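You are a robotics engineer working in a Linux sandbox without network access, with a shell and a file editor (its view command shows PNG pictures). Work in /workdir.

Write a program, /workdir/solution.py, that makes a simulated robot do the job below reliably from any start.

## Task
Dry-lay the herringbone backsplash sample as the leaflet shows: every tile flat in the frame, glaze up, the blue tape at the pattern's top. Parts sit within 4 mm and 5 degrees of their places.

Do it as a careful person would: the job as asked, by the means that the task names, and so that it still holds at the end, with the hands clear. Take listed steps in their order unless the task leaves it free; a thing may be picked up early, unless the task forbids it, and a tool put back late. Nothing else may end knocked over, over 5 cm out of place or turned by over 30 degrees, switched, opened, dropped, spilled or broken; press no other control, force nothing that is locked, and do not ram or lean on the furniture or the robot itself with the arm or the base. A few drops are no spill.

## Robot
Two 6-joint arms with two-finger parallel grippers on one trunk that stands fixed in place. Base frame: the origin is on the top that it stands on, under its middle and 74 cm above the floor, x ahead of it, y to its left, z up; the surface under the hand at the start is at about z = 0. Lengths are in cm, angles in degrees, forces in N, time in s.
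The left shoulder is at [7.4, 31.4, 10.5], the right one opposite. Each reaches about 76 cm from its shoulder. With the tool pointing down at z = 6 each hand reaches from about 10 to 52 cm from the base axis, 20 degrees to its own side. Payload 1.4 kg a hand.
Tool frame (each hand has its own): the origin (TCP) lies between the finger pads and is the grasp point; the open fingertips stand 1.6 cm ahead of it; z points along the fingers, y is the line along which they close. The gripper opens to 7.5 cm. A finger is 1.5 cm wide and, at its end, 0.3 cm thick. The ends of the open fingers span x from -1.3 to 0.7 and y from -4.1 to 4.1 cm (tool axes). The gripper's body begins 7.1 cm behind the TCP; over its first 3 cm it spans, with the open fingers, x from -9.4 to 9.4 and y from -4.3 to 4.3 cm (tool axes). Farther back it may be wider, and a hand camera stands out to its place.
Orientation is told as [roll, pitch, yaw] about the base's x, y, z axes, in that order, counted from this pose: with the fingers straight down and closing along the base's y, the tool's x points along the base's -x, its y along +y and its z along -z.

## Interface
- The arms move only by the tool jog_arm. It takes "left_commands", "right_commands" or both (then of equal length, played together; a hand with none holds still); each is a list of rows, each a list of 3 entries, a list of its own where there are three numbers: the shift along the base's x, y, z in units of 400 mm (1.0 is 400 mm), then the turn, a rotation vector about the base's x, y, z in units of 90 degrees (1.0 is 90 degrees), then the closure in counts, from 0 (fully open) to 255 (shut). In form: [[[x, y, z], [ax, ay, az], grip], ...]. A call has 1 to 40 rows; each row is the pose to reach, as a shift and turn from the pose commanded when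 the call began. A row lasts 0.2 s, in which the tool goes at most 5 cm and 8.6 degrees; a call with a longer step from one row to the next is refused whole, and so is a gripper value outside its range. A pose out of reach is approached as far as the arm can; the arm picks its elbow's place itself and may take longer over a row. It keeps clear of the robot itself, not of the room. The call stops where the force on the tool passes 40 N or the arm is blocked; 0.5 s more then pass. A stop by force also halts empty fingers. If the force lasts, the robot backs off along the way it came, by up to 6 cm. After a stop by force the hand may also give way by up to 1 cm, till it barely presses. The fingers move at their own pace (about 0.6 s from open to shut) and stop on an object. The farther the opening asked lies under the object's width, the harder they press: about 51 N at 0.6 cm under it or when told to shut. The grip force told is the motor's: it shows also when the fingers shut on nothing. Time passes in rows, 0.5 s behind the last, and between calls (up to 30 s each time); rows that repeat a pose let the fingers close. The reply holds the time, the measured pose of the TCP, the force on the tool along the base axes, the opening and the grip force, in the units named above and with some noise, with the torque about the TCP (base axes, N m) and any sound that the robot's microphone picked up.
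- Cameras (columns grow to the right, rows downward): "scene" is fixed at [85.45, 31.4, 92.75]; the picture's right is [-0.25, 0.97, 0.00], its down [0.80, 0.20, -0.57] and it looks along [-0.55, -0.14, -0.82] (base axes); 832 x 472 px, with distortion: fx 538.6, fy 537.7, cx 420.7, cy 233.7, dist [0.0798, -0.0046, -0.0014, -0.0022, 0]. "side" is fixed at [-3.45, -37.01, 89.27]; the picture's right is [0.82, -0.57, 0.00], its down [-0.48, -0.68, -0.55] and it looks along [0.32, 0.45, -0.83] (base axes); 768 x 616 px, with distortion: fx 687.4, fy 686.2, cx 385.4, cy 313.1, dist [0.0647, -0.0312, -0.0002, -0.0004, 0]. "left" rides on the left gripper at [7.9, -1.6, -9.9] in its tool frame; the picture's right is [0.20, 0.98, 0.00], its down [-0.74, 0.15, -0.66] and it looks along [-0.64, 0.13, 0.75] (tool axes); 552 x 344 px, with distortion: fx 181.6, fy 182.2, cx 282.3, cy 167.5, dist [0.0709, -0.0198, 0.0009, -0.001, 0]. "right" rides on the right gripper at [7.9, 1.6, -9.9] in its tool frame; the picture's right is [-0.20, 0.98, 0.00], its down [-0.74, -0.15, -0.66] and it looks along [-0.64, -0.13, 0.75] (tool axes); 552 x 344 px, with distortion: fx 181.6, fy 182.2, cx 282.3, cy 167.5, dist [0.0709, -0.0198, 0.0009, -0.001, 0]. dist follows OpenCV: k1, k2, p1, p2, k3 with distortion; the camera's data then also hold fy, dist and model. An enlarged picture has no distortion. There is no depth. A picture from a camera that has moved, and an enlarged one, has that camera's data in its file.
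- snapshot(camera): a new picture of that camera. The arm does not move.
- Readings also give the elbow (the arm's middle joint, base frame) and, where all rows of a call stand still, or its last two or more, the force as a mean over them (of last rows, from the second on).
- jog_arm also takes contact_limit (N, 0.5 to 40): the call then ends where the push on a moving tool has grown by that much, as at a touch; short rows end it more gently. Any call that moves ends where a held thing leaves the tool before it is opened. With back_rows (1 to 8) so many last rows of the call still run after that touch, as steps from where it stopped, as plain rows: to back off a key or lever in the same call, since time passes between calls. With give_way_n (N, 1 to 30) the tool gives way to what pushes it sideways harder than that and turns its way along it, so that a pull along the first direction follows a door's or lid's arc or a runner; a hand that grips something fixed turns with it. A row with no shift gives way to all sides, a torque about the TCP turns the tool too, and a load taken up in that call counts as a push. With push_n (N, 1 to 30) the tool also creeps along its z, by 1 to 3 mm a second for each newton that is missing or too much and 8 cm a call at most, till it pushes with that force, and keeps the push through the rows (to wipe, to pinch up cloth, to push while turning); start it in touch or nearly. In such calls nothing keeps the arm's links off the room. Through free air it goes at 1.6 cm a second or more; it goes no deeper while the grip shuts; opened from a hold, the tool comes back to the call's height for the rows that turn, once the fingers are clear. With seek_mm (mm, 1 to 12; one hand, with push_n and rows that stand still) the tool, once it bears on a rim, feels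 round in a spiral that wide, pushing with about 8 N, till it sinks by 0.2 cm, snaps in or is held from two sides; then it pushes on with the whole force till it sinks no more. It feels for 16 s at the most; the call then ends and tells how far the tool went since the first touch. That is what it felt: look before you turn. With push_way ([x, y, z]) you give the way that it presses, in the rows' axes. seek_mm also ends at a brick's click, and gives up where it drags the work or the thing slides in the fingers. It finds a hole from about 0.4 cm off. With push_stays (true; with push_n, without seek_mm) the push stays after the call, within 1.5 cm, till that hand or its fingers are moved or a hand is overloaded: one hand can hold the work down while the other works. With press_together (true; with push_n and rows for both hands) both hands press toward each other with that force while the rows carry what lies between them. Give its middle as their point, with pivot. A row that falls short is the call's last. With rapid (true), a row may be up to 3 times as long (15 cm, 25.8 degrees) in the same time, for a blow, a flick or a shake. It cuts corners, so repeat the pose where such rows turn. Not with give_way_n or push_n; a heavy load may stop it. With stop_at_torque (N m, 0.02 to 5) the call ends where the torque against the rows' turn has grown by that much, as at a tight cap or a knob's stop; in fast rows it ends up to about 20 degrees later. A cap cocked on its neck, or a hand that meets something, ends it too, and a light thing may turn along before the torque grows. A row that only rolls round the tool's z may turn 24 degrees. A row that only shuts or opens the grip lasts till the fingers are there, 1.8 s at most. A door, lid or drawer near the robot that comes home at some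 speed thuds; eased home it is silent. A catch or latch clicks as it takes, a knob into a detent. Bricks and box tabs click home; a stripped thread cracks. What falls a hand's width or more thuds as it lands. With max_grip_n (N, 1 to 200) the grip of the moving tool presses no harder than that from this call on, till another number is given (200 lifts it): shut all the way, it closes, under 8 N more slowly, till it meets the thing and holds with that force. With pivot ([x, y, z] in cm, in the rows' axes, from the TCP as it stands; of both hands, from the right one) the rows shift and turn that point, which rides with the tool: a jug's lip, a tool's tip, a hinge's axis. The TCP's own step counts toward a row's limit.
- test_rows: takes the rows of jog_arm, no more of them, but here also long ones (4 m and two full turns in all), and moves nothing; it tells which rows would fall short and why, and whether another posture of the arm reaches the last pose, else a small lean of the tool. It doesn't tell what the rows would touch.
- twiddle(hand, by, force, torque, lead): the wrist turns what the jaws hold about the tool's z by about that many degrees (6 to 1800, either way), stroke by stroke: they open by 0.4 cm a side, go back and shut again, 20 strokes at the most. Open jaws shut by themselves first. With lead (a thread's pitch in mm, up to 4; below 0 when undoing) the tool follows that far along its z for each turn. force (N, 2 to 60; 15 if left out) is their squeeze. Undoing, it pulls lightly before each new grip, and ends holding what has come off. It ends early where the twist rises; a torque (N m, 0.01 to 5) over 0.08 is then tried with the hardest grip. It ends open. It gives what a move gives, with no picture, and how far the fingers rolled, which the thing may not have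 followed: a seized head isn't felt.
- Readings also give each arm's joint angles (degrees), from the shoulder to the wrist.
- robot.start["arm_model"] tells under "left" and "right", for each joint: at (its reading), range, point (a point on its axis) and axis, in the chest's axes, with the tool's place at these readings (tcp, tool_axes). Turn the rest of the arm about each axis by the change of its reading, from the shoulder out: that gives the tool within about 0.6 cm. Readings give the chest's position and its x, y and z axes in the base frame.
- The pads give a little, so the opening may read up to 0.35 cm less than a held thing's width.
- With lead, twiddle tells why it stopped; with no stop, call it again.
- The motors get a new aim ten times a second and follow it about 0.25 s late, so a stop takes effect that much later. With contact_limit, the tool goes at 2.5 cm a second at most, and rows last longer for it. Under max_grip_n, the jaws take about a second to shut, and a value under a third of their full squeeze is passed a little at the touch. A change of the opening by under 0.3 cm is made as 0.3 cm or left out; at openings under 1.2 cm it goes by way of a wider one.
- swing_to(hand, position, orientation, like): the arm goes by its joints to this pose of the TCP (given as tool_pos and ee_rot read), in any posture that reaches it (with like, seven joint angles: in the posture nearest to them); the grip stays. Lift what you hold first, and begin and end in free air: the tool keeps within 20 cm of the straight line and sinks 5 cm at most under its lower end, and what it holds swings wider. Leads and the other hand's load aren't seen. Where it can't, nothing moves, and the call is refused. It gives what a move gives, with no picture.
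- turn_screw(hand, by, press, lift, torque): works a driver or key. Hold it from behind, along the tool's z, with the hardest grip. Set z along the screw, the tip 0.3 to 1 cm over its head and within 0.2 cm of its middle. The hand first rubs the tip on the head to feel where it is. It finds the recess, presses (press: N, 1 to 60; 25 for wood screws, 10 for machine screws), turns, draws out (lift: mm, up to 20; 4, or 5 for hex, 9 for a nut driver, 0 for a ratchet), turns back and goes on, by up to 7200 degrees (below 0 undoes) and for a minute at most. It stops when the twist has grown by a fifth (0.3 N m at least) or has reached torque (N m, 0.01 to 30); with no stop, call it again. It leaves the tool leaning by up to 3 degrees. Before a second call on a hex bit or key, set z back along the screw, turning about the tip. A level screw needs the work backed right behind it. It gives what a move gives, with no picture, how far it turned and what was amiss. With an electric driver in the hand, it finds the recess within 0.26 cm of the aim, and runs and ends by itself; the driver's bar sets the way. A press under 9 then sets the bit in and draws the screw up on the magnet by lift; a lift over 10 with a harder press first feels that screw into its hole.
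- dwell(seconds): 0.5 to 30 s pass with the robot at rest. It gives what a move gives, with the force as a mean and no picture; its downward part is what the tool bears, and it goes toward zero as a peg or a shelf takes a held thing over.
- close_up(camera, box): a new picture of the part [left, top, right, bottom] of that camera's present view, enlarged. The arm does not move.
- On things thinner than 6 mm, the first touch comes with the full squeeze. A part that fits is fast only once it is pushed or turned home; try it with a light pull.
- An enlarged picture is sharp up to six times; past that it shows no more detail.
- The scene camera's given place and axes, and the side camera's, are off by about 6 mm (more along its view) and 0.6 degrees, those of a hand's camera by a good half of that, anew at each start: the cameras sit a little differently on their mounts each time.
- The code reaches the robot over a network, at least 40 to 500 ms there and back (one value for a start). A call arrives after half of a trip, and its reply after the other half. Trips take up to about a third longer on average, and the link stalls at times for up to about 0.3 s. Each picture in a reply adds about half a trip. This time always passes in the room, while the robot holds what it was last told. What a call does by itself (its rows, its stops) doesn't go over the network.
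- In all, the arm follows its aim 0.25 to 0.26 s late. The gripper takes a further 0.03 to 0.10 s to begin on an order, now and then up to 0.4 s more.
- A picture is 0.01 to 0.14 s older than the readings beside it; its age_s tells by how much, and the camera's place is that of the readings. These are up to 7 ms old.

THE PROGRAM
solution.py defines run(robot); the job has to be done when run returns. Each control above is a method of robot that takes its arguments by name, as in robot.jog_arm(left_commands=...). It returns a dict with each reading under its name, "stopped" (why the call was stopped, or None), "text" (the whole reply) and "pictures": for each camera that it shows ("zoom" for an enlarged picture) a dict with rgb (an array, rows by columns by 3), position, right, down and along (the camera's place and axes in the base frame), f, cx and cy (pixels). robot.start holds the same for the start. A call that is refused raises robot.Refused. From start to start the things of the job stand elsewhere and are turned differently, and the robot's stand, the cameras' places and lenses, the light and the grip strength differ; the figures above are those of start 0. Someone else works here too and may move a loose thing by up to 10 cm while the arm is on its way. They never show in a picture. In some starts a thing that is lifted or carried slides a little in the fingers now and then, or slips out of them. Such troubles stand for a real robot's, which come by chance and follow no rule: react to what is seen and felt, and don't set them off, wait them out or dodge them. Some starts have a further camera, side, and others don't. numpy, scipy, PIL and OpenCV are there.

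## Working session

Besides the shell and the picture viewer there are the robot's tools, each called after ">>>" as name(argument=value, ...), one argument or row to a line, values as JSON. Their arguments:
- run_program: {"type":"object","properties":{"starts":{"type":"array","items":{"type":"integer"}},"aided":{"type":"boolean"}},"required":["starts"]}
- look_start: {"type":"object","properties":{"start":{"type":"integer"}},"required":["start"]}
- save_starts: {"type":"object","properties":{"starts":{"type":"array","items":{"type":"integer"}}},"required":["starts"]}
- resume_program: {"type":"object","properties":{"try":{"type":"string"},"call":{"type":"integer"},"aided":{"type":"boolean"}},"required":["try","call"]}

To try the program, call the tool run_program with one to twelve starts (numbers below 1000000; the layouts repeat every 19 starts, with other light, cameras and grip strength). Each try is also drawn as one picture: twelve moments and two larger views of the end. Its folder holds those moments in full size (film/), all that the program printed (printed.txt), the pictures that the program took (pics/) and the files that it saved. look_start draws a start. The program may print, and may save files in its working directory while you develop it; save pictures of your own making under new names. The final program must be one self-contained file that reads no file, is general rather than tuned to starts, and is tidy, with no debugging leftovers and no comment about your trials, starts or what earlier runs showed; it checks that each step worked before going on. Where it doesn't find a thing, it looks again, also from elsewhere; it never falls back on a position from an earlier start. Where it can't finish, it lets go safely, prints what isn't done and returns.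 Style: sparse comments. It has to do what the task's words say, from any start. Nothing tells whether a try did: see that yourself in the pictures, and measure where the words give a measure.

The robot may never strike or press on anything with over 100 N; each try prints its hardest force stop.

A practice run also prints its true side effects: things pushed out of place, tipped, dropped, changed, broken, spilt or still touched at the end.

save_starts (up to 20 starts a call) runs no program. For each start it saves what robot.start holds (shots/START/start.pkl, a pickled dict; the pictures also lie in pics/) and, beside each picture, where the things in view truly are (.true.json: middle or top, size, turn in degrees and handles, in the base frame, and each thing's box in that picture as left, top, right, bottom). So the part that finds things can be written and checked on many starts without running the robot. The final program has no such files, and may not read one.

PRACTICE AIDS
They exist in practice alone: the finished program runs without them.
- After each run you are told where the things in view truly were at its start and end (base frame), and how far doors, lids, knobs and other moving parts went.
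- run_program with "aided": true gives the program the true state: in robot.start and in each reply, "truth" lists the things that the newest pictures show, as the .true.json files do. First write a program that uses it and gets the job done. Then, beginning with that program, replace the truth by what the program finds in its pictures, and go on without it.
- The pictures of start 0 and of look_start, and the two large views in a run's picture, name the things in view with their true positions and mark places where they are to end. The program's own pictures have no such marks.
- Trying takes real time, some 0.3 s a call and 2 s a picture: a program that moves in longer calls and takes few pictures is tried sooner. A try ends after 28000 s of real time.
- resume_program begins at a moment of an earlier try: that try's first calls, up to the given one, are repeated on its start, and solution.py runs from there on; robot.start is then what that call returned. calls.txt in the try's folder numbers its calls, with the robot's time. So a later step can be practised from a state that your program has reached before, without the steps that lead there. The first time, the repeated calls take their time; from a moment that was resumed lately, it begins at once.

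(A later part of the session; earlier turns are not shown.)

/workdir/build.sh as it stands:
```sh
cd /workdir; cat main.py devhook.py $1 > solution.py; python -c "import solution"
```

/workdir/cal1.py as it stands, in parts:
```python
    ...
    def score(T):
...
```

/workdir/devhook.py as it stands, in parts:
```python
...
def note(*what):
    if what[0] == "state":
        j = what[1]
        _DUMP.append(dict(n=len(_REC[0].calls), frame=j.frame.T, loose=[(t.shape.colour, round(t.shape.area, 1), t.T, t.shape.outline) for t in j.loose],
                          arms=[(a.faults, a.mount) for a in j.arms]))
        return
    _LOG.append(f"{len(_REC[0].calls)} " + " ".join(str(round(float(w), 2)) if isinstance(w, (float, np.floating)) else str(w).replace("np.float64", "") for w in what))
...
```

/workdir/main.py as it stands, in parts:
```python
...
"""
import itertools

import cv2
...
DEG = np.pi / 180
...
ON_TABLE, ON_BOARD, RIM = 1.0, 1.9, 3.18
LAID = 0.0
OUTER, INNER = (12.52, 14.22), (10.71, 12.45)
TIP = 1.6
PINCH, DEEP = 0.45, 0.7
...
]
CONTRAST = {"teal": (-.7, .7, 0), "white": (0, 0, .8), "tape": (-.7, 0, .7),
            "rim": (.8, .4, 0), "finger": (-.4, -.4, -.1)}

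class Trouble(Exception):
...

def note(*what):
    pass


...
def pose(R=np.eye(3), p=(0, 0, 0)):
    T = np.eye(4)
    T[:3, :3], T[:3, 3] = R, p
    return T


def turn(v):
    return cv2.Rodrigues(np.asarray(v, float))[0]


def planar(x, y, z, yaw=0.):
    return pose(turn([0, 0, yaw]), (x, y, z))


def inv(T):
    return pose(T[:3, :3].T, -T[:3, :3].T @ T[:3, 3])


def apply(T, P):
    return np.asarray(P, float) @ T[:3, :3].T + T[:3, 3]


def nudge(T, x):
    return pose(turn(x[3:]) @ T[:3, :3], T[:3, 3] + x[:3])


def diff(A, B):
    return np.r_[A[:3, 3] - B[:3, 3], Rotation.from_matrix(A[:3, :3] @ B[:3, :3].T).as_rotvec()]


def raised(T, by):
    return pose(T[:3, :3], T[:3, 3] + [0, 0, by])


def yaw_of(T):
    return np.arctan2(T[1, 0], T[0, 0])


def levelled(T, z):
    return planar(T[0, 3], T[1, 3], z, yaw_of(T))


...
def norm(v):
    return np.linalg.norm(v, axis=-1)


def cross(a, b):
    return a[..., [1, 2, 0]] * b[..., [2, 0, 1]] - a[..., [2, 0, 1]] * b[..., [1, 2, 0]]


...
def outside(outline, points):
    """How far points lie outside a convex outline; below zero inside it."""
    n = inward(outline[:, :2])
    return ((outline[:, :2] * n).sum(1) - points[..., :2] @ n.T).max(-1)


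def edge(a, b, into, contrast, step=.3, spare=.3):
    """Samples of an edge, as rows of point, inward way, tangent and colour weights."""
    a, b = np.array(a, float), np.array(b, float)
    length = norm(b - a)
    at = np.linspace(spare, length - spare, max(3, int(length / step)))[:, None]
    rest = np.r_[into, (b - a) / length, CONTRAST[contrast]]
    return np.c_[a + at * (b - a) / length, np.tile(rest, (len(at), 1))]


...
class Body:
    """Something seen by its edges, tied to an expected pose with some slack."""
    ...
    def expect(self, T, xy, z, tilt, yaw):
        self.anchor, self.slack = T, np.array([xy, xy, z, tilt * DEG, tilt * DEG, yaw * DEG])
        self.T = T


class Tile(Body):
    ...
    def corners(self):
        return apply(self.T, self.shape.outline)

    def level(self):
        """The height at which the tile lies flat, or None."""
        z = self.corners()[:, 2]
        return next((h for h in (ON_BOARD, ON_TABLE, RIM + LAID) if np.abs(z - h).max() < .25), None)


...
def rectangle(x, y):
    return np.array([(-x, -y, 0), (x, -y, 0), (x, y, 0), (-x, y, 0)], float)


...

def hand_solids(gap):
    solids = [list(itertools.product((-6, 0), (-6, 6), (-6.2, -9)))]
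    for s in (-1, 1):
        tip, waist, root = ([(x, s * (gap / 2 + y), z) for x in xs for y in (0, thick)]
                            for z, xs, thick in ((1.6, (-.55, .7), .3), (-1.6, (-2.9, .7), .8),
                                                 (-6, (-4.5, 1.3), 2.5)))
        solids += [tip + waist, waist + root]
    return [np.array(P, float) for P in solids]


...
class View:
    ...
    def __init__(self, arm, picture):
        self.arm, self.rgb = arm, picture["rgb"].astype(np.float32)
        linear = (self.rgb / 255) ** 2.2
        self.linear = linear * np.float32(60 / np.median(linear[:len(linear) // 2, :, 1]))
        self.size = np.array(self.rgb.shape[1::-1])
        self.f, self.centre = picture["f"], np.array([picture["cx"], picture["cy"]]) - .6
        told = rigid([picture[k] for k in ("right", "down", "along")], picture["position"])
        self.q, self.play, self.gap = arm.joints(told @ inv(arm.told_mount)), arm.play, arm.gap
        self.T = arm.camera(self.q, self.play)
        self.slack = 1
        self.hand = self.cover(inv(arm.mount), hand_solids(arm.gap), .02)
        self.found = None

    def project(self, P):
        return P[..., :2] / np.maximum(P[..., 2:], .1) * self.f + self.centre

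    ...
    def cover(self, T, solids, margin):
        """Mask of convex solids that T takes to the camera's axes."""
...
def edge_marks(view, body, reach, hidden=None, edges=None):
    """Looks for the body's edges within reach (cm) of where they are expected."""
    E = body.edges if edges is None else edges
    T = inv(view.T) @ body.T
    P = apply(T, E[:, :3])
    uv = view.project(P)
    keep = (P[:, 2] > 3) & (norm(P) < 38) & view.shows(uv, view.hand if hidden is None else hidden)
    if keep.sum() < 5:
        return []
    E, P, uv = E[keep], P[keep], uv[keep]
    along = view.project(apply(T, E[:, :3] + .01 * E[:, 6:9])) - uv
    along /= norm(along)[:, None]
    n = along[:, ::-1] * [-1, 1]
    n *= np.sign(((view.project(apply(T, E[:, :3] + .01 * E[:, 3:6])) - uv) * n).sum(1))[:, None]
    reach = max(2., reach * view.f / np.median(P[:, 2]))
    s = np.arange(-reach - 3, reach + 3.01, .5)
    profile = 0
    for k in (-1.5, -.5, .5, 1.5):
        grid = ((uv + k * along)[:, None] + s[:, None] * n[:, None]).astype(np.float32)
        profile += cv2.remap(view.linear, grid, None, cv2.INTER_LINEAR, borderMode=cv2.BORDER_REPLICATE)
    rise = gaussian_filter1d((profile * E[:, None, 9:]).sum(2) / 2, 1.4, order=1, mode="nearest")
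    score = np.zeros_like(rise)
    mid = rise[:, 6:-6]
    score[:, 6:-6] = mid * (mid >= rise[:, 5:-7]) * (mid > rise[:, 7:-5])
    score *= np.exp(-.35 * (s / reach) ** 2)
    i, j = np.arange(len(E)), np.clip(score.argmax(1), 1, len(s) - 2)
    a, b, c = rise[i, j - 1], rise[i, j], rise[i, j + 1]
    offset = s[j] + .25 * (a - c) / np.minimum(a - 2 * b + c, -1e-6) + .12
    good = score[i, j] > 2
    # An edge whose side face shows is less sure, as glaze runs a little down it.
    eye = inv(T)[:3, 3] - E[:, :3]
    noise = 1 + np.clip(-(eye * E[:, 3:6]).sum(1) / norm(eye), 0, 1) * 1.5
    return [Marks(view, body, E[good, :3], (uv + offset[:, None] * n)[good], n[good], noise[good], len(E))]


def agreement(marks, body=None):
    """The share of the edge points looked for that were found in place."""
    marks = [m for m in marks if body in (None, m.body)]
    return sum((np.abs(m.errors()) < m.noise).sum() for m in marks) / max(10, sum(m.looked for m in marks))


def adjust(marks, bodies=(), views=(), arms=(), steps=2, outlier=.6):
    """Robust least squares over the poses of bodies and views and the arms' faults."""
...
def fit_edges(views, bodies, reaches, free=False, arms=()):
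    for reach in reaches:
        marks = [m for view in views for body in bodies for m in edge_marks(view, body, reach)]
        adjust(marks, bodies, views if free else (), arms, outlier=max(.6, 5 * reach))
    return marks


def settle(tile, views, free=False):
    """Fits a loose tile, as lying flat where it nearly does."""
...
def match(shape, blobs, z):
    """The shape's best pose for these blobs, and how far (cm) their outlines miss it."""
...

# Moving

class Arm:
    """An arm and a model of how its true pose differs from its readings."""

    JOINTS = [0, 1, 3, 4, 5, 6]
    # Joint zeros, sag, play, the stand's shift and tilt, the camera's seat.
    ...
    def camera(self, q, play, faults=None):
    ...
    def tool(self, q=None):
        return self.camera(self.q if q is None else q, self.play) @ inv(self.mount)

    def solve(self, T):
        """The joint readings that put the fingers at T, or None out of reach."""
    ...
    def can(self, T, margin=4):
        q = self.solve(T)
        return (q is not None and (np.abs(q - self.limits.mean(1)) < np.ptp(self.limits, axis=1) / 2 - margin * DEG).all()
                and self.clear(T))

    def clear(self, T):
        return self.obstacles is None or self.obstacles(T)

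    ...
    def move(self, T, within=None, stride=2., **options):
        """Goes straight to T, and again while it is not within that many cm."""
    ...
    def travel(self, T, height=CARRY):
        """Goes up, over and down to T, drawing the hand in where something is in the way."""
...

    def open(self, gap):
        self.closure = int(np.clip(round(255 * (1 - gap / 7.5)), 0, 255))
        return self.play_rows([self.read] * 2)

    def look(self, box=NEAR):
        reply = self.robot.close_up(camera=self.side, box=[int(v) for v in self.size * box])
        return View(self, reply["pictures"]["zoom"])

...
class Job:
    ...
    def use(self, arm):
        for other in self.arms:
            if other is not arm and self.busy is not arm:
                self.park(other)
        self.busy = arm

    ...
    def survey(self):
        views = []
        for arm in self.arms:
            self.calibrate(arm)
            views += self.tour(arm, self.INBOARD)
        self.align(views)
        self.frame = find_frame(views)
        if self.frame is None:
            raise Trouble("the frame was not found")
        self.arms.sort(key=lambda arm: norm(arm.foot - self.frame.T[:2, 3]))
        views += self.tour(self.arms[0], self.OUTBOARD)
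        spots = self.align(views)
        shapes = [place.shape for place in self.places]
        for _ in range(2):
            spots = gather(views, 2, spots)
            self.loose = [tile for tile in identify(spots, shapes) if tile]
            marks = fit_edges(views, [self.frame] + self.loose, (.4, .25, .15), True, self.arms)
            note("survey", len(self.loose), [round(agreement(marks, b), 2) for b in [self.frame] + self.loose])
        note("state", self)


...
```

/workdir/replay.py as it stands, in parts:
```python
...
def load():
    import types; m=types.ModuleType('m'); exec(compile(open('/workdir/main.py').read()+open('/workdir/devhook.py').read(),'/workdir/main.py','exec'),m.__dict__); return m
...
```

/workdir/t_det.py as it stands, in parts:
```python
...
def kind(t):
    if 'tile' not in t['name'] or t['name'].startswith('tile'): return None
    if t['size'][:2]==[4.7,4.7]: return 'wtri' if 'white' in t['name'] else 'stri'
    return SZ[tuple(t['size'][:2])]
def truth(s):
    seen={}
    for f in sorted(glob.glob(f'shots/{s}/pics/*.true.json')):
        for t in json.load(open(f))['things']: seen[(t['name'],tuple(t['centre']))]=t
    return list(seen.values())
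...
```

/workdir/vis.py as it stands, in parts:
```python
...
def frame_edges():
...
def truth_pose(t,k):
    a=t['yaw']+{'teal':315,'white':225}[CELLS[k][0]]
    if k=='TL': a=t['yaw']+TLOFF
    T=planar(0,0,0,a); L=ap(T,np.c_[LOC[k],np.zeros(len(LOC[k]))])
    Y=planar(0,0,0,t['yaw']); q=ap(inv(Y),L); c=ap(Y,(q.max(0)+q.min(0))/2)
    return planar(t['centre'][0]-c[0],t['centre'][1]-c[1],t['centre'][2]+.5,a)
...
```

```bash
cd /workdir && python - <<'E'
s=open('main.py').read()
s=s.replace("import itertools\n","import copy\nimport itertools\n")
s=s.replace("good = score[i, j] > 2","good = score[i, j] > 4")
a=s.index("        note(\"state\", self)")
s=s[:a]+'''        self.frame.expect(self.frame.T, 2, .01, .01, 5)
        self.bench = levelled(self.frame.T, 0)
        flat = [tile.T[:2, 3] for tile in self.loose if tile.level() == ON_BOARD]
        rim = apply(self.frame.T, rectangle(*OUTER))[:, :2]
        self.board = cv2.convexHull(np.vstack([rim] + flat).astype(np.float32))[:, 0]
        for arm in self.arms:
            arm.obstacles = self.clear
        note("state", self)

    def clear(self, T):
        """Whether a hand at T keeps off the bench, the leaflet behind the frame and the robot's feet."""
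        P = apply(T, HAND)
        x, y, z = apply(inv(self.bench), P).T
        if z.min() < 3.5 or ((np.abs(x) < 24) & (y > 19 + .45 * z)).any():
            return False
        plan = cv2.convexHull(P[:, :2].astype(np.float32))
        return all(cv2.pointPolygonTest(plan, tuple(map(float, foot)), True) < -4
                   for foot in [(0, 0)] + [arm.foot for arm in self.arms])

    def room(self, points, tile):
        """How far points are from the frame and from the loose tiles but this one."""
        outlines = [apply(self.frame.T, rectangle(*OUTER))] + [t.corners() for t in self.loose if t is not tile]
        return np.min([outside(outline, points) for outline in outlines], 0)

    def goals(self, arm, place, grasp):
        """The poses of the tile in its place that the arm reaches with this grasp."""
        poses = [self.frame.T @ place.T @ half for half in place.shape.turns]
        return [T for T in poses if arm.can(T @ grasp, 8) and arm.can(raised(T @ grasp, 2.5), 2)]

    def takes(self, arm, T):
        return arm.can(T) and arm.can(raised(T, 4.5), 1) and arm.spare(T) > 0

    def plan(self, tile, place):
        """An arm and a grasp that lays the tile, else one that at least lifts it."""
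        options = []
        for arm in self.arms:
            for grasp, deep in zip(tile.shape.grasps(PINCH), tile.shape.grasps(DEEP)):
                if self.takes(arm, tile.T @ grasp):
                    direct = bool(self.goals(arm, place, grasp))
                    strain = max(0, norm(tile.T[:2, 3] - arm.foot) - 35) + abs(arm.solve(tile.T @ grasp)[5]) * 3
                    options.append((strain + 20 * (arm is not self.arms[0]) - 100 * direct, arm, grasp if direct else deep))
                for share in (.7, .4, 0) if not tile.level() else ():
                    T = tile.T @ deep
                    lean = cross(T[:3, 2], np.array([0, 0, -1.]))
                    T = pose(turn(lean * (1 - share)) @ T[:3, :3], T[:3, 3])
                    T = nudge(T, np.r_[apply(tile.T @ deep, (0, 0, TIP)) - apply(T, (0, 0, TIP)), 0, 0, 0])
                    if self.takes(arm, T):
                        options.append((200 - 100 * share, arm, inv(tile.T) @ T))
        if not options:
            raise Trouble("neither hand reaches it")
        return min(options, key=lambda option: option[0])[1:]

    def pick(self, arm, tile, grasp):
        """Returns the tile as it sits in the tool's axes, lifted off the bench."""
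        self.use(arm)
        shape = tile.shape
        tips = apply(tile.T @ grasp, [(x, s * shape.width / 2, TIP) for x in (-.7, .7) for s in (-1, 1)])
        gap = shape.width + 2 * np.clip(self.room(tips, tile).min() - .6, .4, .8 if tile.level() else .55)
        arm.closure = closure(gap)
        views = []
        for back, side, up in ((2, 3, 5.5), (0, 0, 1.6)):
            T = tile.T @ grasp
            above = next((P for P in (raised(T @ pose(p=(back, side, 0)), up), raised(T @ pose(p=(back, -side, 0)), up))
                          if arm.can(P, 1)), raised(T, min(up, 4.5)))
            arm.move(above) if views else arm.travel(above)
            views.append(arm.look())
            if len(views) == 1:
                blobs = [b for b in views[0].blobs() if b.colour == shape.colour and b.miss(tile.T) < 2]
                miss, found = match(shape, blobs[:1], tile.T[2, 3]) if blobs else (9, None)
                note("match", miss, diff(found.T, tile.T) if found else None)
                if miss < .2 and norm(diff(found.T, tile.T)[:2]) > .4 and tile.level():
                    tile.T = levelled(min((found.T @ half for half in shape.turns), key=lambda T: norm(diff(T, tile.T)[3:])), tile.level())
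            before = tile.T
            share = settle(tile, views, True)
            note("settle", share, tile.level(), tile.T[:3, 3], diff(tile.T, before))
            if share < .7:
                self.loose.remove(tile)
                raise Missing(tile)
        T = arm.as_modelled(views[-1], tile.T @ grasp)
        arm.move(raised(T, 1.1), .1)
        if not arm.move(T, .05, .4):
            raise Trouble("the fingers met something")
        depth = apply(inv(tile.T) @ inv(arm.as_modelled(views[-1], pose())) @ arm.tool(), (0, 0, TIP))[2]
        arm.open(0)
        note("grip", arm.side, arm.gap, shape.width, arm.squeeze, "depth", depth)
        if not shape.width - .45 < arm.gap < shape.width + .3:
            raise Trouble("the fingers missed it")
        held = Tile(shape, inv(grasp))
        self.see_held(arm.look(), held)
        self.loose.remove(tile)
        if not arm.move(raised(arm.tool(), 2.5), stride=1):
            raise Missing(tile)
        return held

    def see_held(self, view, held):
        view = copy.copy(view)
        view.T = view.arm.mount
        held.expect(held.T, .3, .2, 2, 2)
        share = agreement(fit_edges([view], [held], (.4, .2, .08)))
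        note("held", share, held.T[:3, 3], diff(held.T, min((inv(g) for g in held.shape.grasps(PINCH)), key=lambda T: norm(diff(T, held.T)))) * [1, 1, 1, 57, 57, 57])
        return share

    def laid(self):
        return [place.tile for place in self.places if place.tile]

    def open_edges(self, body):
        """A body's edges but those that a laid tile beside them blurs."""
        E = body.edges
        side = .5 if body is self.frame else -.5
        beside = apply(body.T, E[:, :3] + (-.5) * E[:, 3:6])
        keep = np.ones(len(E), bool)
        for tile in self.laid():
            if tile is not body and (body is self.frame or tile.shape.colour == body.shape.colour == "teal"):
                keep &= outside(tile.corners(), beside) > 0
        return E[keep]

    def locate(self, views, held=None, doubt=()):
        """Fits the views to the frame, and the laid tiles with them."""
        laid = self.laid()
        for tile in laid:
            tile.expect(tile.T, *((.5, .3, 5, 5) if tile in doubt else (.05, .02, .1, .5)))
        edges = {body: self.open_edges(body) for body in [self.frame] + laid}
        for view in views:
            view.slack = 4
            view.hidden = view.hand | view.cover(inv(view.arm.mount) @ held.T, [held.shape.solid], .015) if held else view.hand
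        for reach in (.35, .18, .08):
            marks = [m for view in views for body, E in edges.items() for m in edge_marks(view, body, reach, view.hidden, E)]
            adjust(marks, laid, views, outlier=max(.6, 5 * reach))
        note("locate", round(agreement(marks, self.frame), 2), round(agreement(marks), 2), sum(m.looked for m in marks),
             diff(views[-1].T, views[-1].arm.camera(views[-1].q, views[-1].play)) * [1, 1, 1, 57, 57, 57])
        return marks

    def steer(self, arm, held, goal):
        """Looks, and returns where the tile is and the tool pose that brings it to the goal."""
        view = arm.look()
        if self.see_held(view, held) < .6:
            raise Trouble("the tile has slid in the fingers")
        self.locate([view], held)
        now = view.T @ inv(arm.mount) @ held.T
        error = apply(now, held.shape.outline) - apply(goal, held.shape.outline)
        note("steer", diff(now, goal) * [1, 1, 1, 57, 57, 57], norm(error[:, :2]).max())
        return error, arm.as_modelled(view, goal @ inv(held.T))

    def lay(self, arm, held, place):
        goal = min(self.goals(arm, place, inv(held.T)), key=lambda T: abs(arm.solve(T @ inv(held.T))[5]))
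        T = goal @ inv(held.T)
        arm.travel(raised(T, 2.2))
        for _ in range(5):
            error, T = self.steer(arm, held, goal)
            if norm(error[:, :2]).max() < .07 and error[:, 2].max() < 1.7:
                break
            arm.move(raised(T, 1.35), stride=.5)
        for _ in range(3):
            lift = max(0, RIM + max(LAID, .1) + .1 - apply(goal @ inv(held.T), (0, 0, TIP))[2])
            arm.move(raised(T, lift), stride=.3)
            error, T = self.steer(arm, held, goal)
            if norm(error[:, :2]).max() < .1 and error[:, 2].mean() < lift + .12:
                break
        arm.open(held.shape.width + .5)
        place.tile = Tile(held.shape, goal)
        arm.move(raised(arm.tool(), 3) @ pose(p=(1.5, 0, 0)))
        marks = self.locate([arm.look()], doubt=[place.tile])
        note("LAID", place.name, agreement(marks, place.tile), diff(place.tile.T, goal) * [1, 1, 1, 57, 57, 57])

    def stage(self, arm, held, place):
        """Sets the tile down on a free part of the board, so that the laying hand can take it."""
        shape, main = held.shape, self.arms[0]
        grasps = [grasp for grasp in shape.grasps(PINCH) if self.goals(main, place, grasp)]
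        tips = apply(shape.pinch, [(x, s * (shape.width / 2 + .6), 0) for x in (-1.5, 1.5) for s in (-1, 1)])
        extent = np.r_[shape.edges[::4, :3], shape.outline, tips]
        low, high = self.board.min(0), self.board.max(0)
        grid = np.array(list(itertools.product(np.arange(low[0], high[0], 1.5), np.arange(low[1], high[1], 1.5), [0])))
        grid = grid[(outside(self.board, grid) < -1) & (self.room(grid, None) > 2)]
        way = sum(np.maximum(0, np.abs(norm(grid[:, :2] - a.foot) - 30) - 8) for a in (arm, main))
        way += .1 * norm(grid[:, :2] - arm.tool()[:2, 3])
        spots = []
        for yaw in np.arange(24) * 15 * DEG:
            room = self.room(grid[:, None] + apply(planar(0, 0, 0, yaw), extent), None).min(1)
            spots += [(w - 5 * min(r, 2), planar(*p[:2], ON_BOARD, yaw)) for p, r, w in zip(grid, room, way) if r > .7]
        for _, spot in sorted(spots, key=lambda spot: spot[0]):
            if self.takes(arm, spot @ inv(held.T)) and any(self.takes(main, spot @ g) and main.can(spot @ g, 15) for g in grasps):
                break
        else:
            raise Trouble("there is no room to set it down")
        note("stage", spot[:2, 3], yaw_of(spot) / DEG)
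        arm.travel(raised(spot @ inv(held.T), 1.5))
        self.see_held(arm.look(), held)
        arm.move(raised(spot @ inv(held.T), .1), .1, .4)
        arm.open(shape.width + 1)
        arm.move(raised(arm.tool(), 3))
        self.loose.append(Tile(shape, spot))

    def fill(self, place):
        for _ in range(4):
            tiles = [tile for tile in self.loose if tile.shape is place.shape]
            tile = min(tiles, key=lambda tile: norm(tile.T[:2, 3] - self.arms[0].foot))
            arm, grasp = self.plan(tile, place)
            note("PICK", place.name, arm.side, tile.T[:3, 3])
            held = self.pick(arm, tile, grasp)
            if -.6 < held.T[2, 3] - TIP < -.25 and held.T[2, 2] < -.997 and self.goals(arm, place, inv(held.T)):
                return self.lay(arm, held, place)
            self.stage(arm, held, place)

    def work(self):
        for place in self.places:
            self.fill(place)


def run(robot):
    job = Job(robot)
    job.survey()
    job.work()
'''
s=s.replace('''def note(*what):''','''class Missing(Trouble):
    pass


def note(*what):''')
s=s.replace('''    def open(self, gap):
        self.closure = int(np.clip(round(255 * (1 - gap / 7.5)), 0, 255))''','''    def open(self, gap):
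        self.closure = closure(gap)''')
s=s.replace('''# Moving
''','''# Moving

def closure(gap):
    return int(np.clip(round(255 * (1 - gap / 7.5)), 0, 255))

''')
s=s.replace('''    def clear(self, T):
        return self.obstacles is None''','''    def spare(self, T):
        return 54 - norm(apply(T, (-4.5, 0, -16.6))[:2] - self.foot)

    def as_modelled(self, view, T):
        """A pose seen in a fitted view, shifted by what the model misses there."""
        return self.camera(view.q, view.play) @ inv(view.T) @ T

    def clear(self, T):
        return self.obstacles is None''')
s=s.replace('''def hand_solids(gap):''','''HAND = np.array([(x, s * y, z) for s in (-1, 1) for x, y, z in
                 ((-9.4, 4.3, -7.1), (-4.5, 6, -6), (1.5, 6, -6), (10, 3.5, -8.5), (-9.4, 4.3, -20))])


def hand_solids(gap):''')
open('main.py','w').write(s)
E
cat > few.py <<'E'
def _work(self):
    for place in self.places[:6]: self.fill(place)
Job.work=_work
E
sh build.sh few.py; python ev_survey.py runs/009_start{0,13,2,5} | grep -v -e fingers -e cpu -e spots| cut -c1-250
```

```text
runs/009_start0
   50 frame [55.33 19.33] 676 1151
   50 frame [28.13 19.57] 2388 2488
   64 survey 14 [(1.0), (1.0), (0.97), (1.0), (0.99), (1.0), (1.0), (0.97), (1.0), (1.0), (1.0), (0.95), (1.0), (1.0), (0.98)]
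   64 survey 14 [(1.0), (1.0), (0.98), (1.0), (0.99), (0.97), (1.0), (0.94), (1.0), (1.0), (1.0), (0.94), (1.0), (1.0), (0.98)]
   | 14 | gauge | [ 1.37 -0.12] | TL [48.9, 53.1, 0.9] e[0.01 0.2  0.35] tilt 15/18
runs/009_start13
   50 frame [ 60.96 -25.67] 362 517
   50 frame [ 33.77 -25.51] 1777 2144
   63 survey 14 [(0.98), (1.0), (1.0), (1.0), (0.99), (1.0), (1.0), (0.98), (1.0), (1.0), (1.0), (0.98), (1.0), (0.73), (0.9)]
   63 survey 14 [(0.98), (1.0), (1.0), (1.0), (0.99), (1.0), (1.0), (0.99), (1.0), (1.0), (1.0), (0.98), (1.0), (0.73), (0.91)]
   | 14 | gauge | [ 0.4  -0.04] | R1 [49.4, -57.4, 1.4] e[ 0.26 -0.1  -0.04] tilt 4/0 | TL WRONG11.1 [52.5, 7.7, 1.4] e[-0.19  0.11 -0.02] tilt 25/35 | stri WRONG12.7 [41.7, 15.4, 1.4] e[ 0.01  0.17 -0.04] tilt 6/0
runs/009_start2
   50 frame [56.25 14.31] 892 1354
   50 frame [29.1  14.57] 2836 2967
   64 survey 14 [(1.0), (1.0), (0.99), (1.0), (0.97), (1.0), (1.0), (0.97), (1.0), (1.0), (1.0), (0.98), (1.0), (1.0), (0.95)]
   64 survey 14 [(1.0), (1.0), (0.95), (1.0), (0.97), (1.0), (1.0), (0.97), (0.98), (1.0), (1.0), (0.97), (1.0), (1.0), (0.99)]
   | 14 | gauge | [ 0.42 -0.07] | TL [48.8, 51.9, 0.9] e[0.14 0.09 0.42] tilt 18/19 | TL [-2.1, -14.6, 0.5] e[ 0.06  0.   -0.08] tilt 6/0
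runs/009_start5
   50 frame [61.29 14.74] 588 850
   50 frame [34.12 14.72] 2524 3051
   64 survey 14 [(1.0), (1.0), (0.98), (1.0), (0.97), (1.0), (1.0), (0.99), (0.99), (1.0), (1.0), (0.97), (1.0), (0.99), (0.94)]
   64 survey 14 [(1.0), (1.0), (0.94), (1.0), (0.99), (0.99), (1.0), (0.97), (0.93), (1.0), (1.0), (0.98), (1.0), (0.99), (0.94)]
   | 14 | gauge | [ 0.26 -0.24] | TL [53.3, 51.0, 1.0] e[0.12 0.08 0.24] tilt 18/19 | L3 [15.3, -2.2, 1.1] e[ 0.04 -0.04 -0.17] tilt 6/10
```

>>> run_program(
  starts=[8],
)

```text
start 8: the program ran to its end; ended at 133 s after 77 calls; force stops 0; side effects: tile piece2 is still touched; picture: runs/010_start8/film.png
truly, at the start (base frame, cm): tile sample frame middle [31.9, 15.8, 2.1], turned -91.0 degrees; white triangle tile middle [25.8, 52.0, 1.4], turned -17.0 degrees; teal triangle tile middle [49.5, 52.0, 1.4], turned 53.0 degrees; teal cut tile middle [35.1, -25.3, 1.4], turned 141.0 degrees; white cut tile middle [36.4, 38.8, 1.4], turned -91.0 degrees; teal cut tile middle [35.5, -6.2, 1.4], turned -91.0 degrees; teal cut tile middle [43.5, -3.9, 1.4], turned -91.0 degrees; white whole tile middle [28.4, 39.1, 1.4], turned -91.0 degrees; teal cut tile middle [20.4, 37.9, 1.4], turned -91.0 degrees; teal cut tile middle [47.6, -14.5, 1.4], turned -175.0 degrees; white whole tile middle [27.5, -7.4, 1.4], turned -91.0 degrees; teal cut tile middle [19.5, -5.3, 1.4], turned -91.0 degrees; white cut tile middle [44.4, 36.2, 1.4], turned -91.0 degrees; teal triangle tile middle [22.1, -24.1, 1.4], turned -173.0 degrees; teal triangle tile middle [35.6, 55.2, 1.4], turned 156.0 degrees; tile parts board middle [31.9, 15.8, 0.5], turned -91.0 degrees
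truly, at the end (base frame, cm): tile sample frame middle [31.9, 15.8, 2.1], turned -91.0 degrees; white triangle tile middle [25.8, 52.0, 1.4], turned -17.0 degrees; teal triangle tile middle [49.5, 52.0, 1.4], turned 53.0 degrees; teal cut tile middle [35.1, -25.3, 3.8], turned 141.0 degrees; white cut tile middle [36.4, 38.8, 1.4], turned -91.0 degrees; teal cut tile middle [35.5, -6.2, 1.4], turned -91.0 degrees; teal cut tile middle [43.5, -3.9, 1.4], turned -91.0 degrees; white whole tile middle [28.4, 39.1, 1.4], turned -91.0 degrees; teal cut tile middle [20.4, 37.9, 1.4], turned -91.0 degrees; teal cut tile middle [47.6, -14.5, 1.4], turned -175.0 degrees; white whole tile middle [27.5, -7.4, 1.4], turned -91.0 degrees; teal cut tile middle [19.5, -5.3, 1.4], turned -91.0 degrees; white cut tile middle [44.4, 36.2, 1.4], turned -91.0 degrees; teal triangle tile middle [22.1, -24.1, 1.4], turned -173.0 degrees; teal triangle tile middle [35.6, 55.2, 1.4], turned 156.0 degrees; tile parts board middle [31.9, 15.8, 0.5], turned -91.0 degrees
^
  File "solution.py", line 1091, in _work
    for place in self.places[:6]: self.fill(place)
                                  ~~~~~~~~~^^^^^^^
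  File "solution.py", line 1042, in fill
    self.stage(arm, held, place)
    ~~~~~~~~~~^^^^^^^^^^^^^^^^^^
  File "solution.py", line 1024, in stage
    raise Trouble("there is no room to set it down")
<run_path>.Trouble: there is no room to set it down
```

```bash
cd /workdir && head -16 runs/010_start8/log.txt; wc -l main.py; cat > vw.py <<'E'
import sys,glob,cv2,numpy as np
d=sys.argv[1]; F=sorted(glob.glob(d+'/pics/*_zoom.png'),key=lambda f:int(f.split('/')[-1].split('_')[0]))
N=[int(f.split('/')[-1].split('_')[0]) for f in F]
sel=[]
for a in sys.argv[2:]:
    a=int(a); sel.append(F[a] if a<0 else F[int(np.argmin(np.abs(np.array(N)-a-.9)))])
ims=[cv2.putText(cv2.resize(cv2.imread(f),(552,344)),f.split('/')[-1][:4],(5,335),0,.7,(0,255,255),2) for f in sel]
c=min(3,len(ims))
while len(ims)%c: ims.append(ims[0]*0)
cv2.imwrite('viz/z.png',np.vstack([np.hstack(ims[i:i+c]) for i in range(0,len(ims),c)]))
E
python vw.py runs/010_start8 -3 -2 -1
```

```text
6 fingers left [ 0.62  0.3  -0.4  -0.   -0.   -0.  ] 0.99
31 fingers right [ 0.37 -0.32  0.08  0.    0.    0.  ] 0.98
50 spots 14 [3, 10, 4, 6, 3, 4, 2, 9, 3, 2, 2, 3, 2, 2]
50 frame [58.67 14.64] 693 1059
50 frame [31.77 15.45] 2390 3012
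64 spots 16 [3, 5, 3, 10, 5, 4, 6, 5, 4, 9, 3, 3, 2, 3, 2, 2]
64 survey 14 [(1.0), (1.0), (1.0), (1.0), (0.99), (1.0), (1.0), (0.98), (0.99), (1.0), (1.0), (1.0), (1.0), (0.98), (0.99)]
64 survey 14 [(1.0), (1.0), (1.0), (1.0), (0.99), (0.99), (1.0), (0.98), (1.0), (1.0), (1.0), (1.0), (1.0), (0.98), (0.99)]
64 PICK teal top right corner right [ 35.07 -26.14   1.92]
67 match 9 None
67 settle 1.0 1.9 [ 35.07 -26.11   1.91] [-0.01  0.03 -0.01 -0.    0.   -0.01]
69 settle 1.0 1.9 [ 35.05 -26.09   1.92] [-0.02  0.02  0.01 -0.    0.    0.  ]
75 grip right 4.74 4.8 54.0 depth -0.64
76 held 0.95 [ 0.95 -0.25  0.77] [ 0.17  0.05 -0.38  1.32  0.58 -0.2 ]
Traceback (most recent call last):
  File "solution.py", line 1082, in run
1052 main.py
```

View /workdir/viz/z.png

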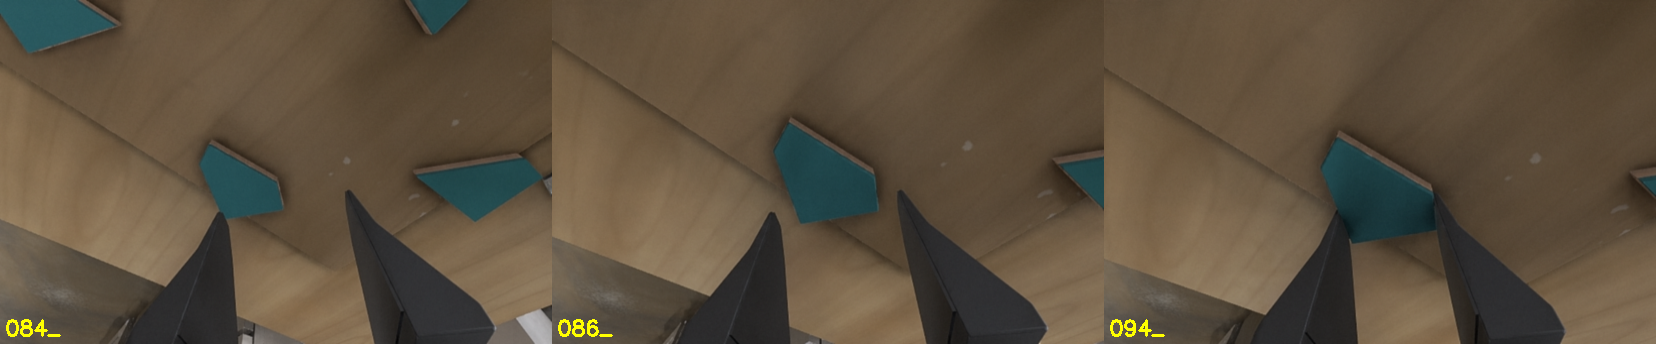

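```bash
cd /workdir && python - <<'E'
s=open('main.py').read()
def rep(a,b):
    global s
    assert s.count(a)==1,(a,s.count(a)); s=s.replace(a,b)
rep('''CONTRAST = {"teal": (-.7, .7, 0), "white": (0, 0, .8), "tape": (-.7, 0, .7),
            "rim": (.8, .4, 0), "finger": (-.4, -.4, -.1)}''','''# Kinds of edge: weights on a view's shades, bias in pixels, how far the colour runs down the side.
CONTRAST = {"teal": (1, 0, 0, 0, -.2, .2), "white": (0, 1, 0, 0, .12, 0), "tape": (0, 0, 1, 0, -.2, 0),
            "rim": (0, 0, 0, 1, 0, 0), "finger": (0, 0, 0, -1, 0, 0)}''')
rep("tangent and colour weights","tangent and contrast")
rep('''        linear = (self.rgb / 255) ** 2.2
        self.linear = linear * np.float32(60 / np.median(linear[:len(linear) // 2, :, 1]))
''','''        r, g, b = cv2.split(self.rgb / np.median(self.rgb[:len(self.rgb) // 2, :, 1]))
        R, G, B = r ** 2.2, g ** 2.2, b ** 2.2
        self.shades = cv2.merge([80 * (g - r), 48 * B, 42 * (B - R), 48 * R + 24 * G])
''')
rep('''    P = apply(T, E[:, :3])
    uv = view.project(P)
    keep =''','''    eye = inv(T)[:3, 3] - E[:, :3]
    side_on = np.clip(-(eye * E[:, 3:6]).sum(1) / norm(eye), 0, 1)
    E = np.c_[E[:, :2], E[:, 2] - E[:, 14] * (side_on > 0), E[:, 3:14], 1 + side_on]
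    P = apply(T, E[:, :3])
    uv = view.project(P)
    keep =''')
rep("cv2.remap(view.linear,","cv2.remap(view.shades,")
rep("E[:, None, 9:])","E[:, None, 9:13])")
rep("-1e-6) + .12","-1e-6) + E[:, 13]")
rep('''    # An edge whose side face shows is less sure, as glaze runs a little down it.
    eye = inv(T)[:3, 3] - E[:, :3]
    noise = 1 + np.clip(-(eye * E[:, 3:6]).sum(1) / norm(eye), 0, 1) * 1.5
''','')
rep("n[good], noise[good], len(E))","n[good], E[good, 14], len(E))")
rep('''        for back, side, up in ((2, 3, 5.5), (0, 0, 1.6)):
            T = tile.T @ grasp
            above = next((P for P in (raised(T @ pose(p=(back, side, 0)), up), raised(T @ pose(p=(back, -side, 0)), up))
                          if arm.can(P, 1)), raised(T, min(up, 4.5)))
''','''        for back, up in ((max(-3, apply(inv(grasp), shape.outline)[:, 0].max() - 7), 5.5), (0, 1.6)):
            above = raised(tile.T @ grasp @ pose(p=(back, 0, 0)), up)
            if not arm.can(above, 1):
                above = raised(tile.T @ grasp, min(up, 4.5))
''')
rep('''        grid = grid[(outside(self.board, grid) < -1) & (self.room(grid, None) > 2)]
''','''        note(self.board, len(grid), (outside(self.board, grid) < -1).sum(), (self.room(grid, None) > 2).sum(), len(grasps))
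        grid = grid[(outside(self.board, grid) < -1) & (self.room(grid, None) > 2)]
''')
rep('''        for _, spot in sorted(spots,''','''        note(len(grid), len(spots))
        for _, spot in sorted(spots,''')
open('main.py','w').write(s)
s=open('vw.py').read()
s=s.replace("N=[int(f.split('/')[-1].split('_')[0]) for f in F]","import pickle; N=[i+1 for i,c in enumerate(pickle.load(open(d+'/rec.pkl','rb'))['calls']) if c[0]=='close_up']").replace("-a-.9","-a").replace("f.split('/')[-1][:4]","str(N[F.index(f)])")
open('vw.py','w').write(s)
E
python replay.py runs/010_start8 | head -30 | cut -c1-200;  python ev_survey.py runs/009_start{0,13,2,5} | grep -v -e cpu -e spots -e frame| cut -c1-250
```

```text
 in stage
    note(self.board, len(grid), (outside(self.board, grid) < -1).sum(), (self.room(grid, None) > 2).sum(), len(grasps))
    ~~~~^^^^^^^^^^^^^^^^^^^^^^^^^^^^^^^^^^^^^^^^^^^^^^^^^^^^^^^^^^^^^^^^^^^^^^^^^^^^^^^^^^^^^^^^^^^^^^^^^^^^^^^^^^^^^^^
  File "/workdir/main.py", line 1075, in note
ValueError: The truth value of an array with more than one element is ambiguous. Use a.any() or a.all()

6 fingers left [ 0.62  0.3  -0.42 -0.   -0.   -0.  ] 0.99
31 fingers right [ 0.37 -0.32  0.06  0.    0.   -0.  ] 0.95
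50 spots 14 [3, 10, 4, 6, 3, 4, 2, 9, 3, 2, 2, 3, 2, 2]
50 frame [58.69 14.61] 686 1057
50 frame [31.76 15.45] 2458 3002
64 spots 16 [3, 5, 3, 10, 5, 4, 6, 5, 4, 9, 3, 3, 2, 3, 2, 2]
64 survey 14 [(0.99), (1.0), (1.0), (1.0), (1.0), (1.0), (1.0), (1.0), (1.0), (1.0), (1.0), (1.0), (1.0), (1.0), (1.0)]
64 survey 14 [(0.99), (1.0), (1.0), (1.0), (1.0), (1.0), (1.0), (1.0), (1.0), (1.0), (1.0), (1.0), (1.0), (1.0), (1.0)]
64 PICK teal top right corner right [ 35.03 -26.13   1.89]
67 match 9 None
67 settle 1.0 1.9 [ 35.05 -26.12   1.89] [ 0.02  0.01 -0.   -0.   -0.   -0.  ]
69 settle 1.0 1.9 [ 35.05 -26.11   1.88] [-0.    0.01 -0.01  0.    0.    0.  ]
78 grip right 4.74 4.8 54.0 depth -0.67
79 held 1.0 [ 0.83 -0.32  0.91] [ 0.05 -0.02 -0.24  0.37  0.59 -0.65]
Traceback (most recent call last):
  File "/workdir/main.py", line 1086, in run
  File "/workdir/main.py", line 1056, in run
    job.work()
    ~~~~~~~~^^
  File "/workdir/main.py", line 1050, in work
    self.fill(place)
    ~~~~~~~~~^^^^^^^
  File "/workdir/main.py", line 1046, in fill
    self.stage(arm, held, place)
runs/009_start0
   6 fingers left [-0.   -0.12 -0.1   0.   -0.   -0.  ] 0.91
   31 fingers right [-0.2   0.13  0.04  0.   -0.   -0.  ] 0.96
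   64 survey 14 [(0.99), (1.0), (1.0), (1.0), (1.0), (1.0), (1.0), (1.0), (1.0), (1.0), (1.0), (1.0), (1.0), (1.0), (1.0)]
   64 survey 14 [(0.99), (1.0), (1.0), (1.0), (1.0), (1.0), (1.0), (1.0), (1.0), (1.0), (1.0), (1.0), (1.0), (1.0), (1.0)]
   | 14 | gauge | [ 1.4  -0.12] | TL [48.9, 53.1, 0.9] e[0.11 0.13 0.27] tilt 17/18
runs/009_start13
   6 fingers left [ 0.01 -0.2   0.23  0.   -0.    0.  ] 0.97
   31 fingers right [-0.22  0.03  0.64 -0.   -0.    0.  ] 0.86
   63 survey 14 [(0.97), (1.0), (1.0), (1.0), (1.0), (1.0), (1.0), (1.0), (1.0), (1.0), (1.0), (1.0), (1.0), (0.86), (0.92)]
   63 survey 14 [(0.98), (1.0), (1.0), (1.0), (1.0), (1.0), (1.0), (1.0), (1.0), (1.0), (1.0), (1.0), (1.0), (0.86), (0.92)]
   | 14 | gauge | [ 0.4  -0.06] | TL WRONG11.1 [52.5, 7.7, 1.4] e[-0.37 -0.14  0.17] tilt 29/35 | stri WRONG12.7 [41.7, 15.4, 1.4] e[ 0.02  0.15 -0.06] tilt 6/0
runs/009_start2
   6 fingers left [ 0.48 -0.3  -0.51  0.   -0.   -0.  ] 0.96
   31 fingers right [ 0.2  -0.1  -0.44 -0.   -0.    0.  ] 0.93
   64 survey 14 [(1.0), (1.0), (1.0), (1.0), (1.0), (1.0), (1.0), (1.0), (1.0), (1.0), (1.0), (1.0), (1.0), (1.0), (1.0)]
   64 survey 14 [(1.0), (1.0), (1.0), (1.0), (1.0), (1.0), (1.0), (1.0), (1.0), (1.0), (1.0), (1.0), (1.0), (1.0), (1.0)]
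   | 14 | gauge | [ 0.41 -0.05] | TL [48.8, 51.9, 0.9] e[0.18 0.09 0.23] tilt 17/19
runs/009_start5
   6 fingers left [ 0.1   0.24  0.1  -0.   -0.    0.  ] 0.91
   31 fingers right [ 0.01 -0.01 -0.35  0.   -0.   -0.  ] 0.95
   64 survey 14 [(1.0), (1.0), (1.0), (0.99), (1.0), (1.0), (1.0), (1.0), (1.0), (1.0), (1.0), (1.0), (1.0), (1.0), (1.0)]
   64 survey 14 [(1.0), (1.0), (1.0), (0.99), (1.0), (1.0), (1.0), (1.0), (1.0), (1.0), (1.0), (1.0), (1.0), (1.0), (1.0)]
   | 14 | gauge | [ 0.24 -0.22] | TL [53.3, 51.0, 1.0] e[0.   0.03 0.22] tilt 18/19
```

```bash
cd /workdir && sed -i 's/if what\[0\] == "state":/if str(what[0]) == "state":/' devhook.py && python replay.py runs/010_start8 2>/dev/null | grep -A22 "held" | cut -c1-200 | head -24
```

```text
    self.stage(arm, held, place)
    ~~~~~~~~~~^^^^^^^^^^^^^^^^^^
  File "/workdir/main.py", line 1028, in stage
    raise Trouble("there is no room to set it down")
m.Trouble: there is no room to set it down

6 fingers left [ 0.62  0.3  -0.42 -0.   -0.   -0.  ] 0.99
31 fingers right [ 0.37 -0.32  0.06  0.    0.   -0.  ] 0.95
50 spots 14 [3, 10, 4, 6, 3, 4, 2, 9, 3, 2, 2, 3, 2, 2]
50 frame [58.69 14.61] 686 1057
50 frame [31.76 15.45] 2458 3002
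64 spots 16 [3, 5, 3, 10, 5, 4, 6, 5, 4, 9, 3, 3, 2, 3, 2, 2]
64 survey 14 [(0.99), (1.0), (1.0), (1.0), (1.0), (1.0), (1.0), (1.0), (1.0), (1.0), (1.0), (1.0), (1.0), (1.0), (1.0)]
64 survey 14 [(0.99), (1.0), (1.0), (1.0), (1.0), (1.0), (1.0), (1.0), (1.0), (1.0), (1.0), (1.0), (1.0), (1.0), (1.0)]
64 PICK teal top right corner right [ 35.03 -26.13   1.89]
67 match 9 None
67 settle 1.0 1.9 [ 35.05 -26.12   1.89] [ 0.02  0.01 -0.   -0.   -0.   -0.  ]
69 settle 1.0 1.9 [ 35.05 -26.11   1.88] [-0.    0.01 -0.01  0.    0.    0.  ]
78 grip right 4.74 4.8 54.0 depth -0.67
79 held 1.0 [ 0.83 -0.32  0.91] [ 0.05 -0.02 -0.24  0.37  0.59 -0.65]
80 [[ 50.24  51.39]
 [ 34.89  54.67]
 [ 25.52  52.89]
 [ 20.29  36.77]
```

```bash
cd /workdir && python replay.py runs/010_start8 2>/dev/null | grep -A16 "^79 held" | tail -12 | cut -c1-200
cat > t_plan.py <<'E'
"""offline planning check on true layouts with ideal arms"""
import pickle,sys,time,numpy as np
from replay import load
from t_det import truth,kind
import vis
m=load()
K2={'pent':0,'TL':1,'wtri':2,'R1':3,'L1':4,'W1':5,'W2':8,'W4':9,'L3':10,'stri':12}
def make(s):
    class R: start=pickle.load(open(f'/workdir/shots/{s}/start.pkl','rb'))
    j=m.Job(R); tr=truth(s); f=[t for t in tr if t['name']=='tile sample frame'][0]
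    j.frame=m.Body(m.planar(*f['centre'][:2],m.RIM,np.radians(f['yaw'])),m.frame_edges())
    for t in tr:
        if kind(t): j.loose.append(m.Tile(j.places[K2[kind(t)]].shape,vis.truth_pose(t,kind(t))))
    j.arms.sort(key=lambda arm: m.norm(arm.foot - j.frame.T[:2, 3]))
    return j
E
```

```text
 [ 18.    28.52]
 [ 17.3    3.49]
 [ 21.7  -23.67]
 [ 35.03 -26.13]
 [ 48.28 -15.2 ]] 1188 920 276 1
80 145 1294
Traceback (most recent call last):
  File "/workdir/main.py", line 1086, in run
  File "/workdir/main.py", line 1056, in run
    job.work()
    ~~~~~~~~^^
  File "/workdir/main.py", line 1050, in work
```

```bash
cd /workdir && cat > t_reach.py <<'E'
from t_plan import *
D=m.DEG
def grasps(sh,lean):
    return [m.raised(sh.pinch@h,-.45)@m.pose(m.turn([0,-lean*D,0]))@m.pose(p=(0,0,-1.6)) for h in (m.pose(),m.HALF_TURN)]
for s in (0,1,4,6,8):
    j=make(s); j.bench=m.levelled(j.frame.T,0)
    for a in j.arms: a.obstacles=j.clear
    a=j.arms[0]; out=[]
    for p in j.places:
        r=[]
        for k in (0,1):
            for lean in (0,5,10,15,20,25,30):
                T=j.frame.T@p.T@grasps(p.shape,lean)[k]
                if a.can(T,5) and a.can(m.raised(T,7.2-4.35),3): r.append((lean,int(a.solve(T)[5]/D))); break
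        out.append(r)
    print(s,j.frame.T[:2,3],a.side,out)
T=j.frame.T@p.T@grasps(p.shape,20)[0]; print(T[:3,2],T[:3,0])
for s in range(19):
    j=make(s); j.bench=m.levelled(j.frame.T,0)
    for a in j.arms: a.obstacles=j.clear
    out=[]
    for t in j.loose:
        r=[]
        for a in j.arms:
            r.append(next((lean for lean in (0,10,20,30) if any(a.can(t.T@g,5) and a.can(m.raised(t.T@g,4),3) for g in grasps(t.shape,lean))),'-'))
        if r[0]!=0: out.append(f"{t.shape.area:.0f}:{r[0]}/{r[1]}")
    print(s,*out)
E
python t_reach.py
```

```text
0 [29.5 19.5] left [[(0, -12)], [(0, -38)], [(0, 108), (0, -59)], [(0, -6)], [(0, -34)], [(0, 61), (0, -105)], [(0, 1)], [(0, -31)], [(0, -100), (0, 62)], [(0, -84), (0, 66)], [(0, -26)], [(0, -89), (0, 68)], [(0, -53), (0, 93)], [(0, 10)]]
1 [34.5 14.5] left [[(5, -11)], [(0, -32)], [(0, 112), (0, -57)], [(0, -5)], [(0, -28)], [(0, 65), (0, -102)], [(0, 1)], [(0, -25)], [(0, -98), (0, 67)], [(0, -86), (0, 73)], [(0, -19)], [(0, -89), (0, 73)], [(0, -50), (0, 108)], [(0, 8)]]
4 [ 33.5 -25.3] right [[(0, 34)], [(0, 58), (0, -109)], [(0, -85), (0, 81)], [(0, 32)], [(0, -110), (0, 57)], [(0, -38)], [(0, 28)], [(0, -104), (0, 60)], [(0, -35)], [(0, -23)], [(0, -95), (0, 63)], [(0, -32)], [(0, 106), (0, -50)], [(0, 22)]]
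6 [ 34.5 -25.5] right [[(0, 35)], [(0, 59), (0, -110)], [(0, -84), (0, 82)], [(0, 33)], [(0, -110), (0, 57)], [(0, -37)], [(0, 30)], [(0, -104), (0, 60)], [(0, -35)], [(0, -23)], [(0, -96), (0, 63)], [(0, -32)], [(0, 106), (0, -51)], [(0, 23)]]
8 [31.9 15.8] left [[(0, -11)], [(0, -34)], [(0, 111), (0, -57)], [(0, -5)], [(0, -30)], [(0, 64), (0, -102)], [(0, 2)], [(0, -26)], [(0, -98), (0, 66)], [(0, -84), (0, 71)], [(0, -21)], [(0, -88), (0, 72)], [(0, -50), (0, 104)], [(0, 10)]]
[-0.24  0.25 -0.94] [ 0.65 -0.68 -0.34]
0 13:10/- 22:-/0 23:10/10 23:-/10 13:10/0
1 13:20/- 22:-/0 47:20/0 23:30/20 23:-/0 71:10/0 13:20/0
2 13:10/- 22:30/0 47:10/0 23:10/10 23:-/0
3 13:10/- 22:-/0 47:20/0 23:30/20 23:-/0 71:10/0 13:-/0
4 11:-/0 13:30/0 22:10/- 23:10/- 35:10/30 11:20/0
5 13:20/- 22:-/0 47:20/0 23:30/20 23:-/0 71:10/0 13:-/0
6 13:-/0 23:10/- 35:10/30 11:-/0
7 13:10/- 22:-/0 47:20/0 23:30/20 23:-/10 71:10/0 13:30/0
8 13:10/- 22:-/0 47:10/0 23:20/10 23:-/10 13:-/0
9 11:-/0 13:-/20 23:-/- 35:10/30 11:30/0
10 13:10/- 22:30/0 23:10/10 23:-/10 13:10/0
11 13:10/- 22:-/0 47:20/0 23:30/20 23:-/0 71:10/0 13:30/0 11:10/-
12 11:20/0 13:30/10 22:20/- 23:-/- 35:10/30 11:-/0
13 11:20/0 13:-/- 23:-/- 35:10/30 11:-/0
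14 22:-/0 47:20/0 23:30/20 23:-/0 71:10/0 13:30/0
15 13:20/- 22:-/0 47:20/0 23:30/20 23:-/20 71:10/0 13:20/0
16 13:-/- 22:-/0 47:20/0 23:30/20 23:-/0 71:10/0 13:-/0 11:10/-
17 13:-/- 22:-/0 47:20/0 23:20/10 23:-/10 71:10/0 13:-/0 11:10/-
18 11:30/0 13:-/- 22:20/- 23:10/- 35:10/30 11:-/0
```

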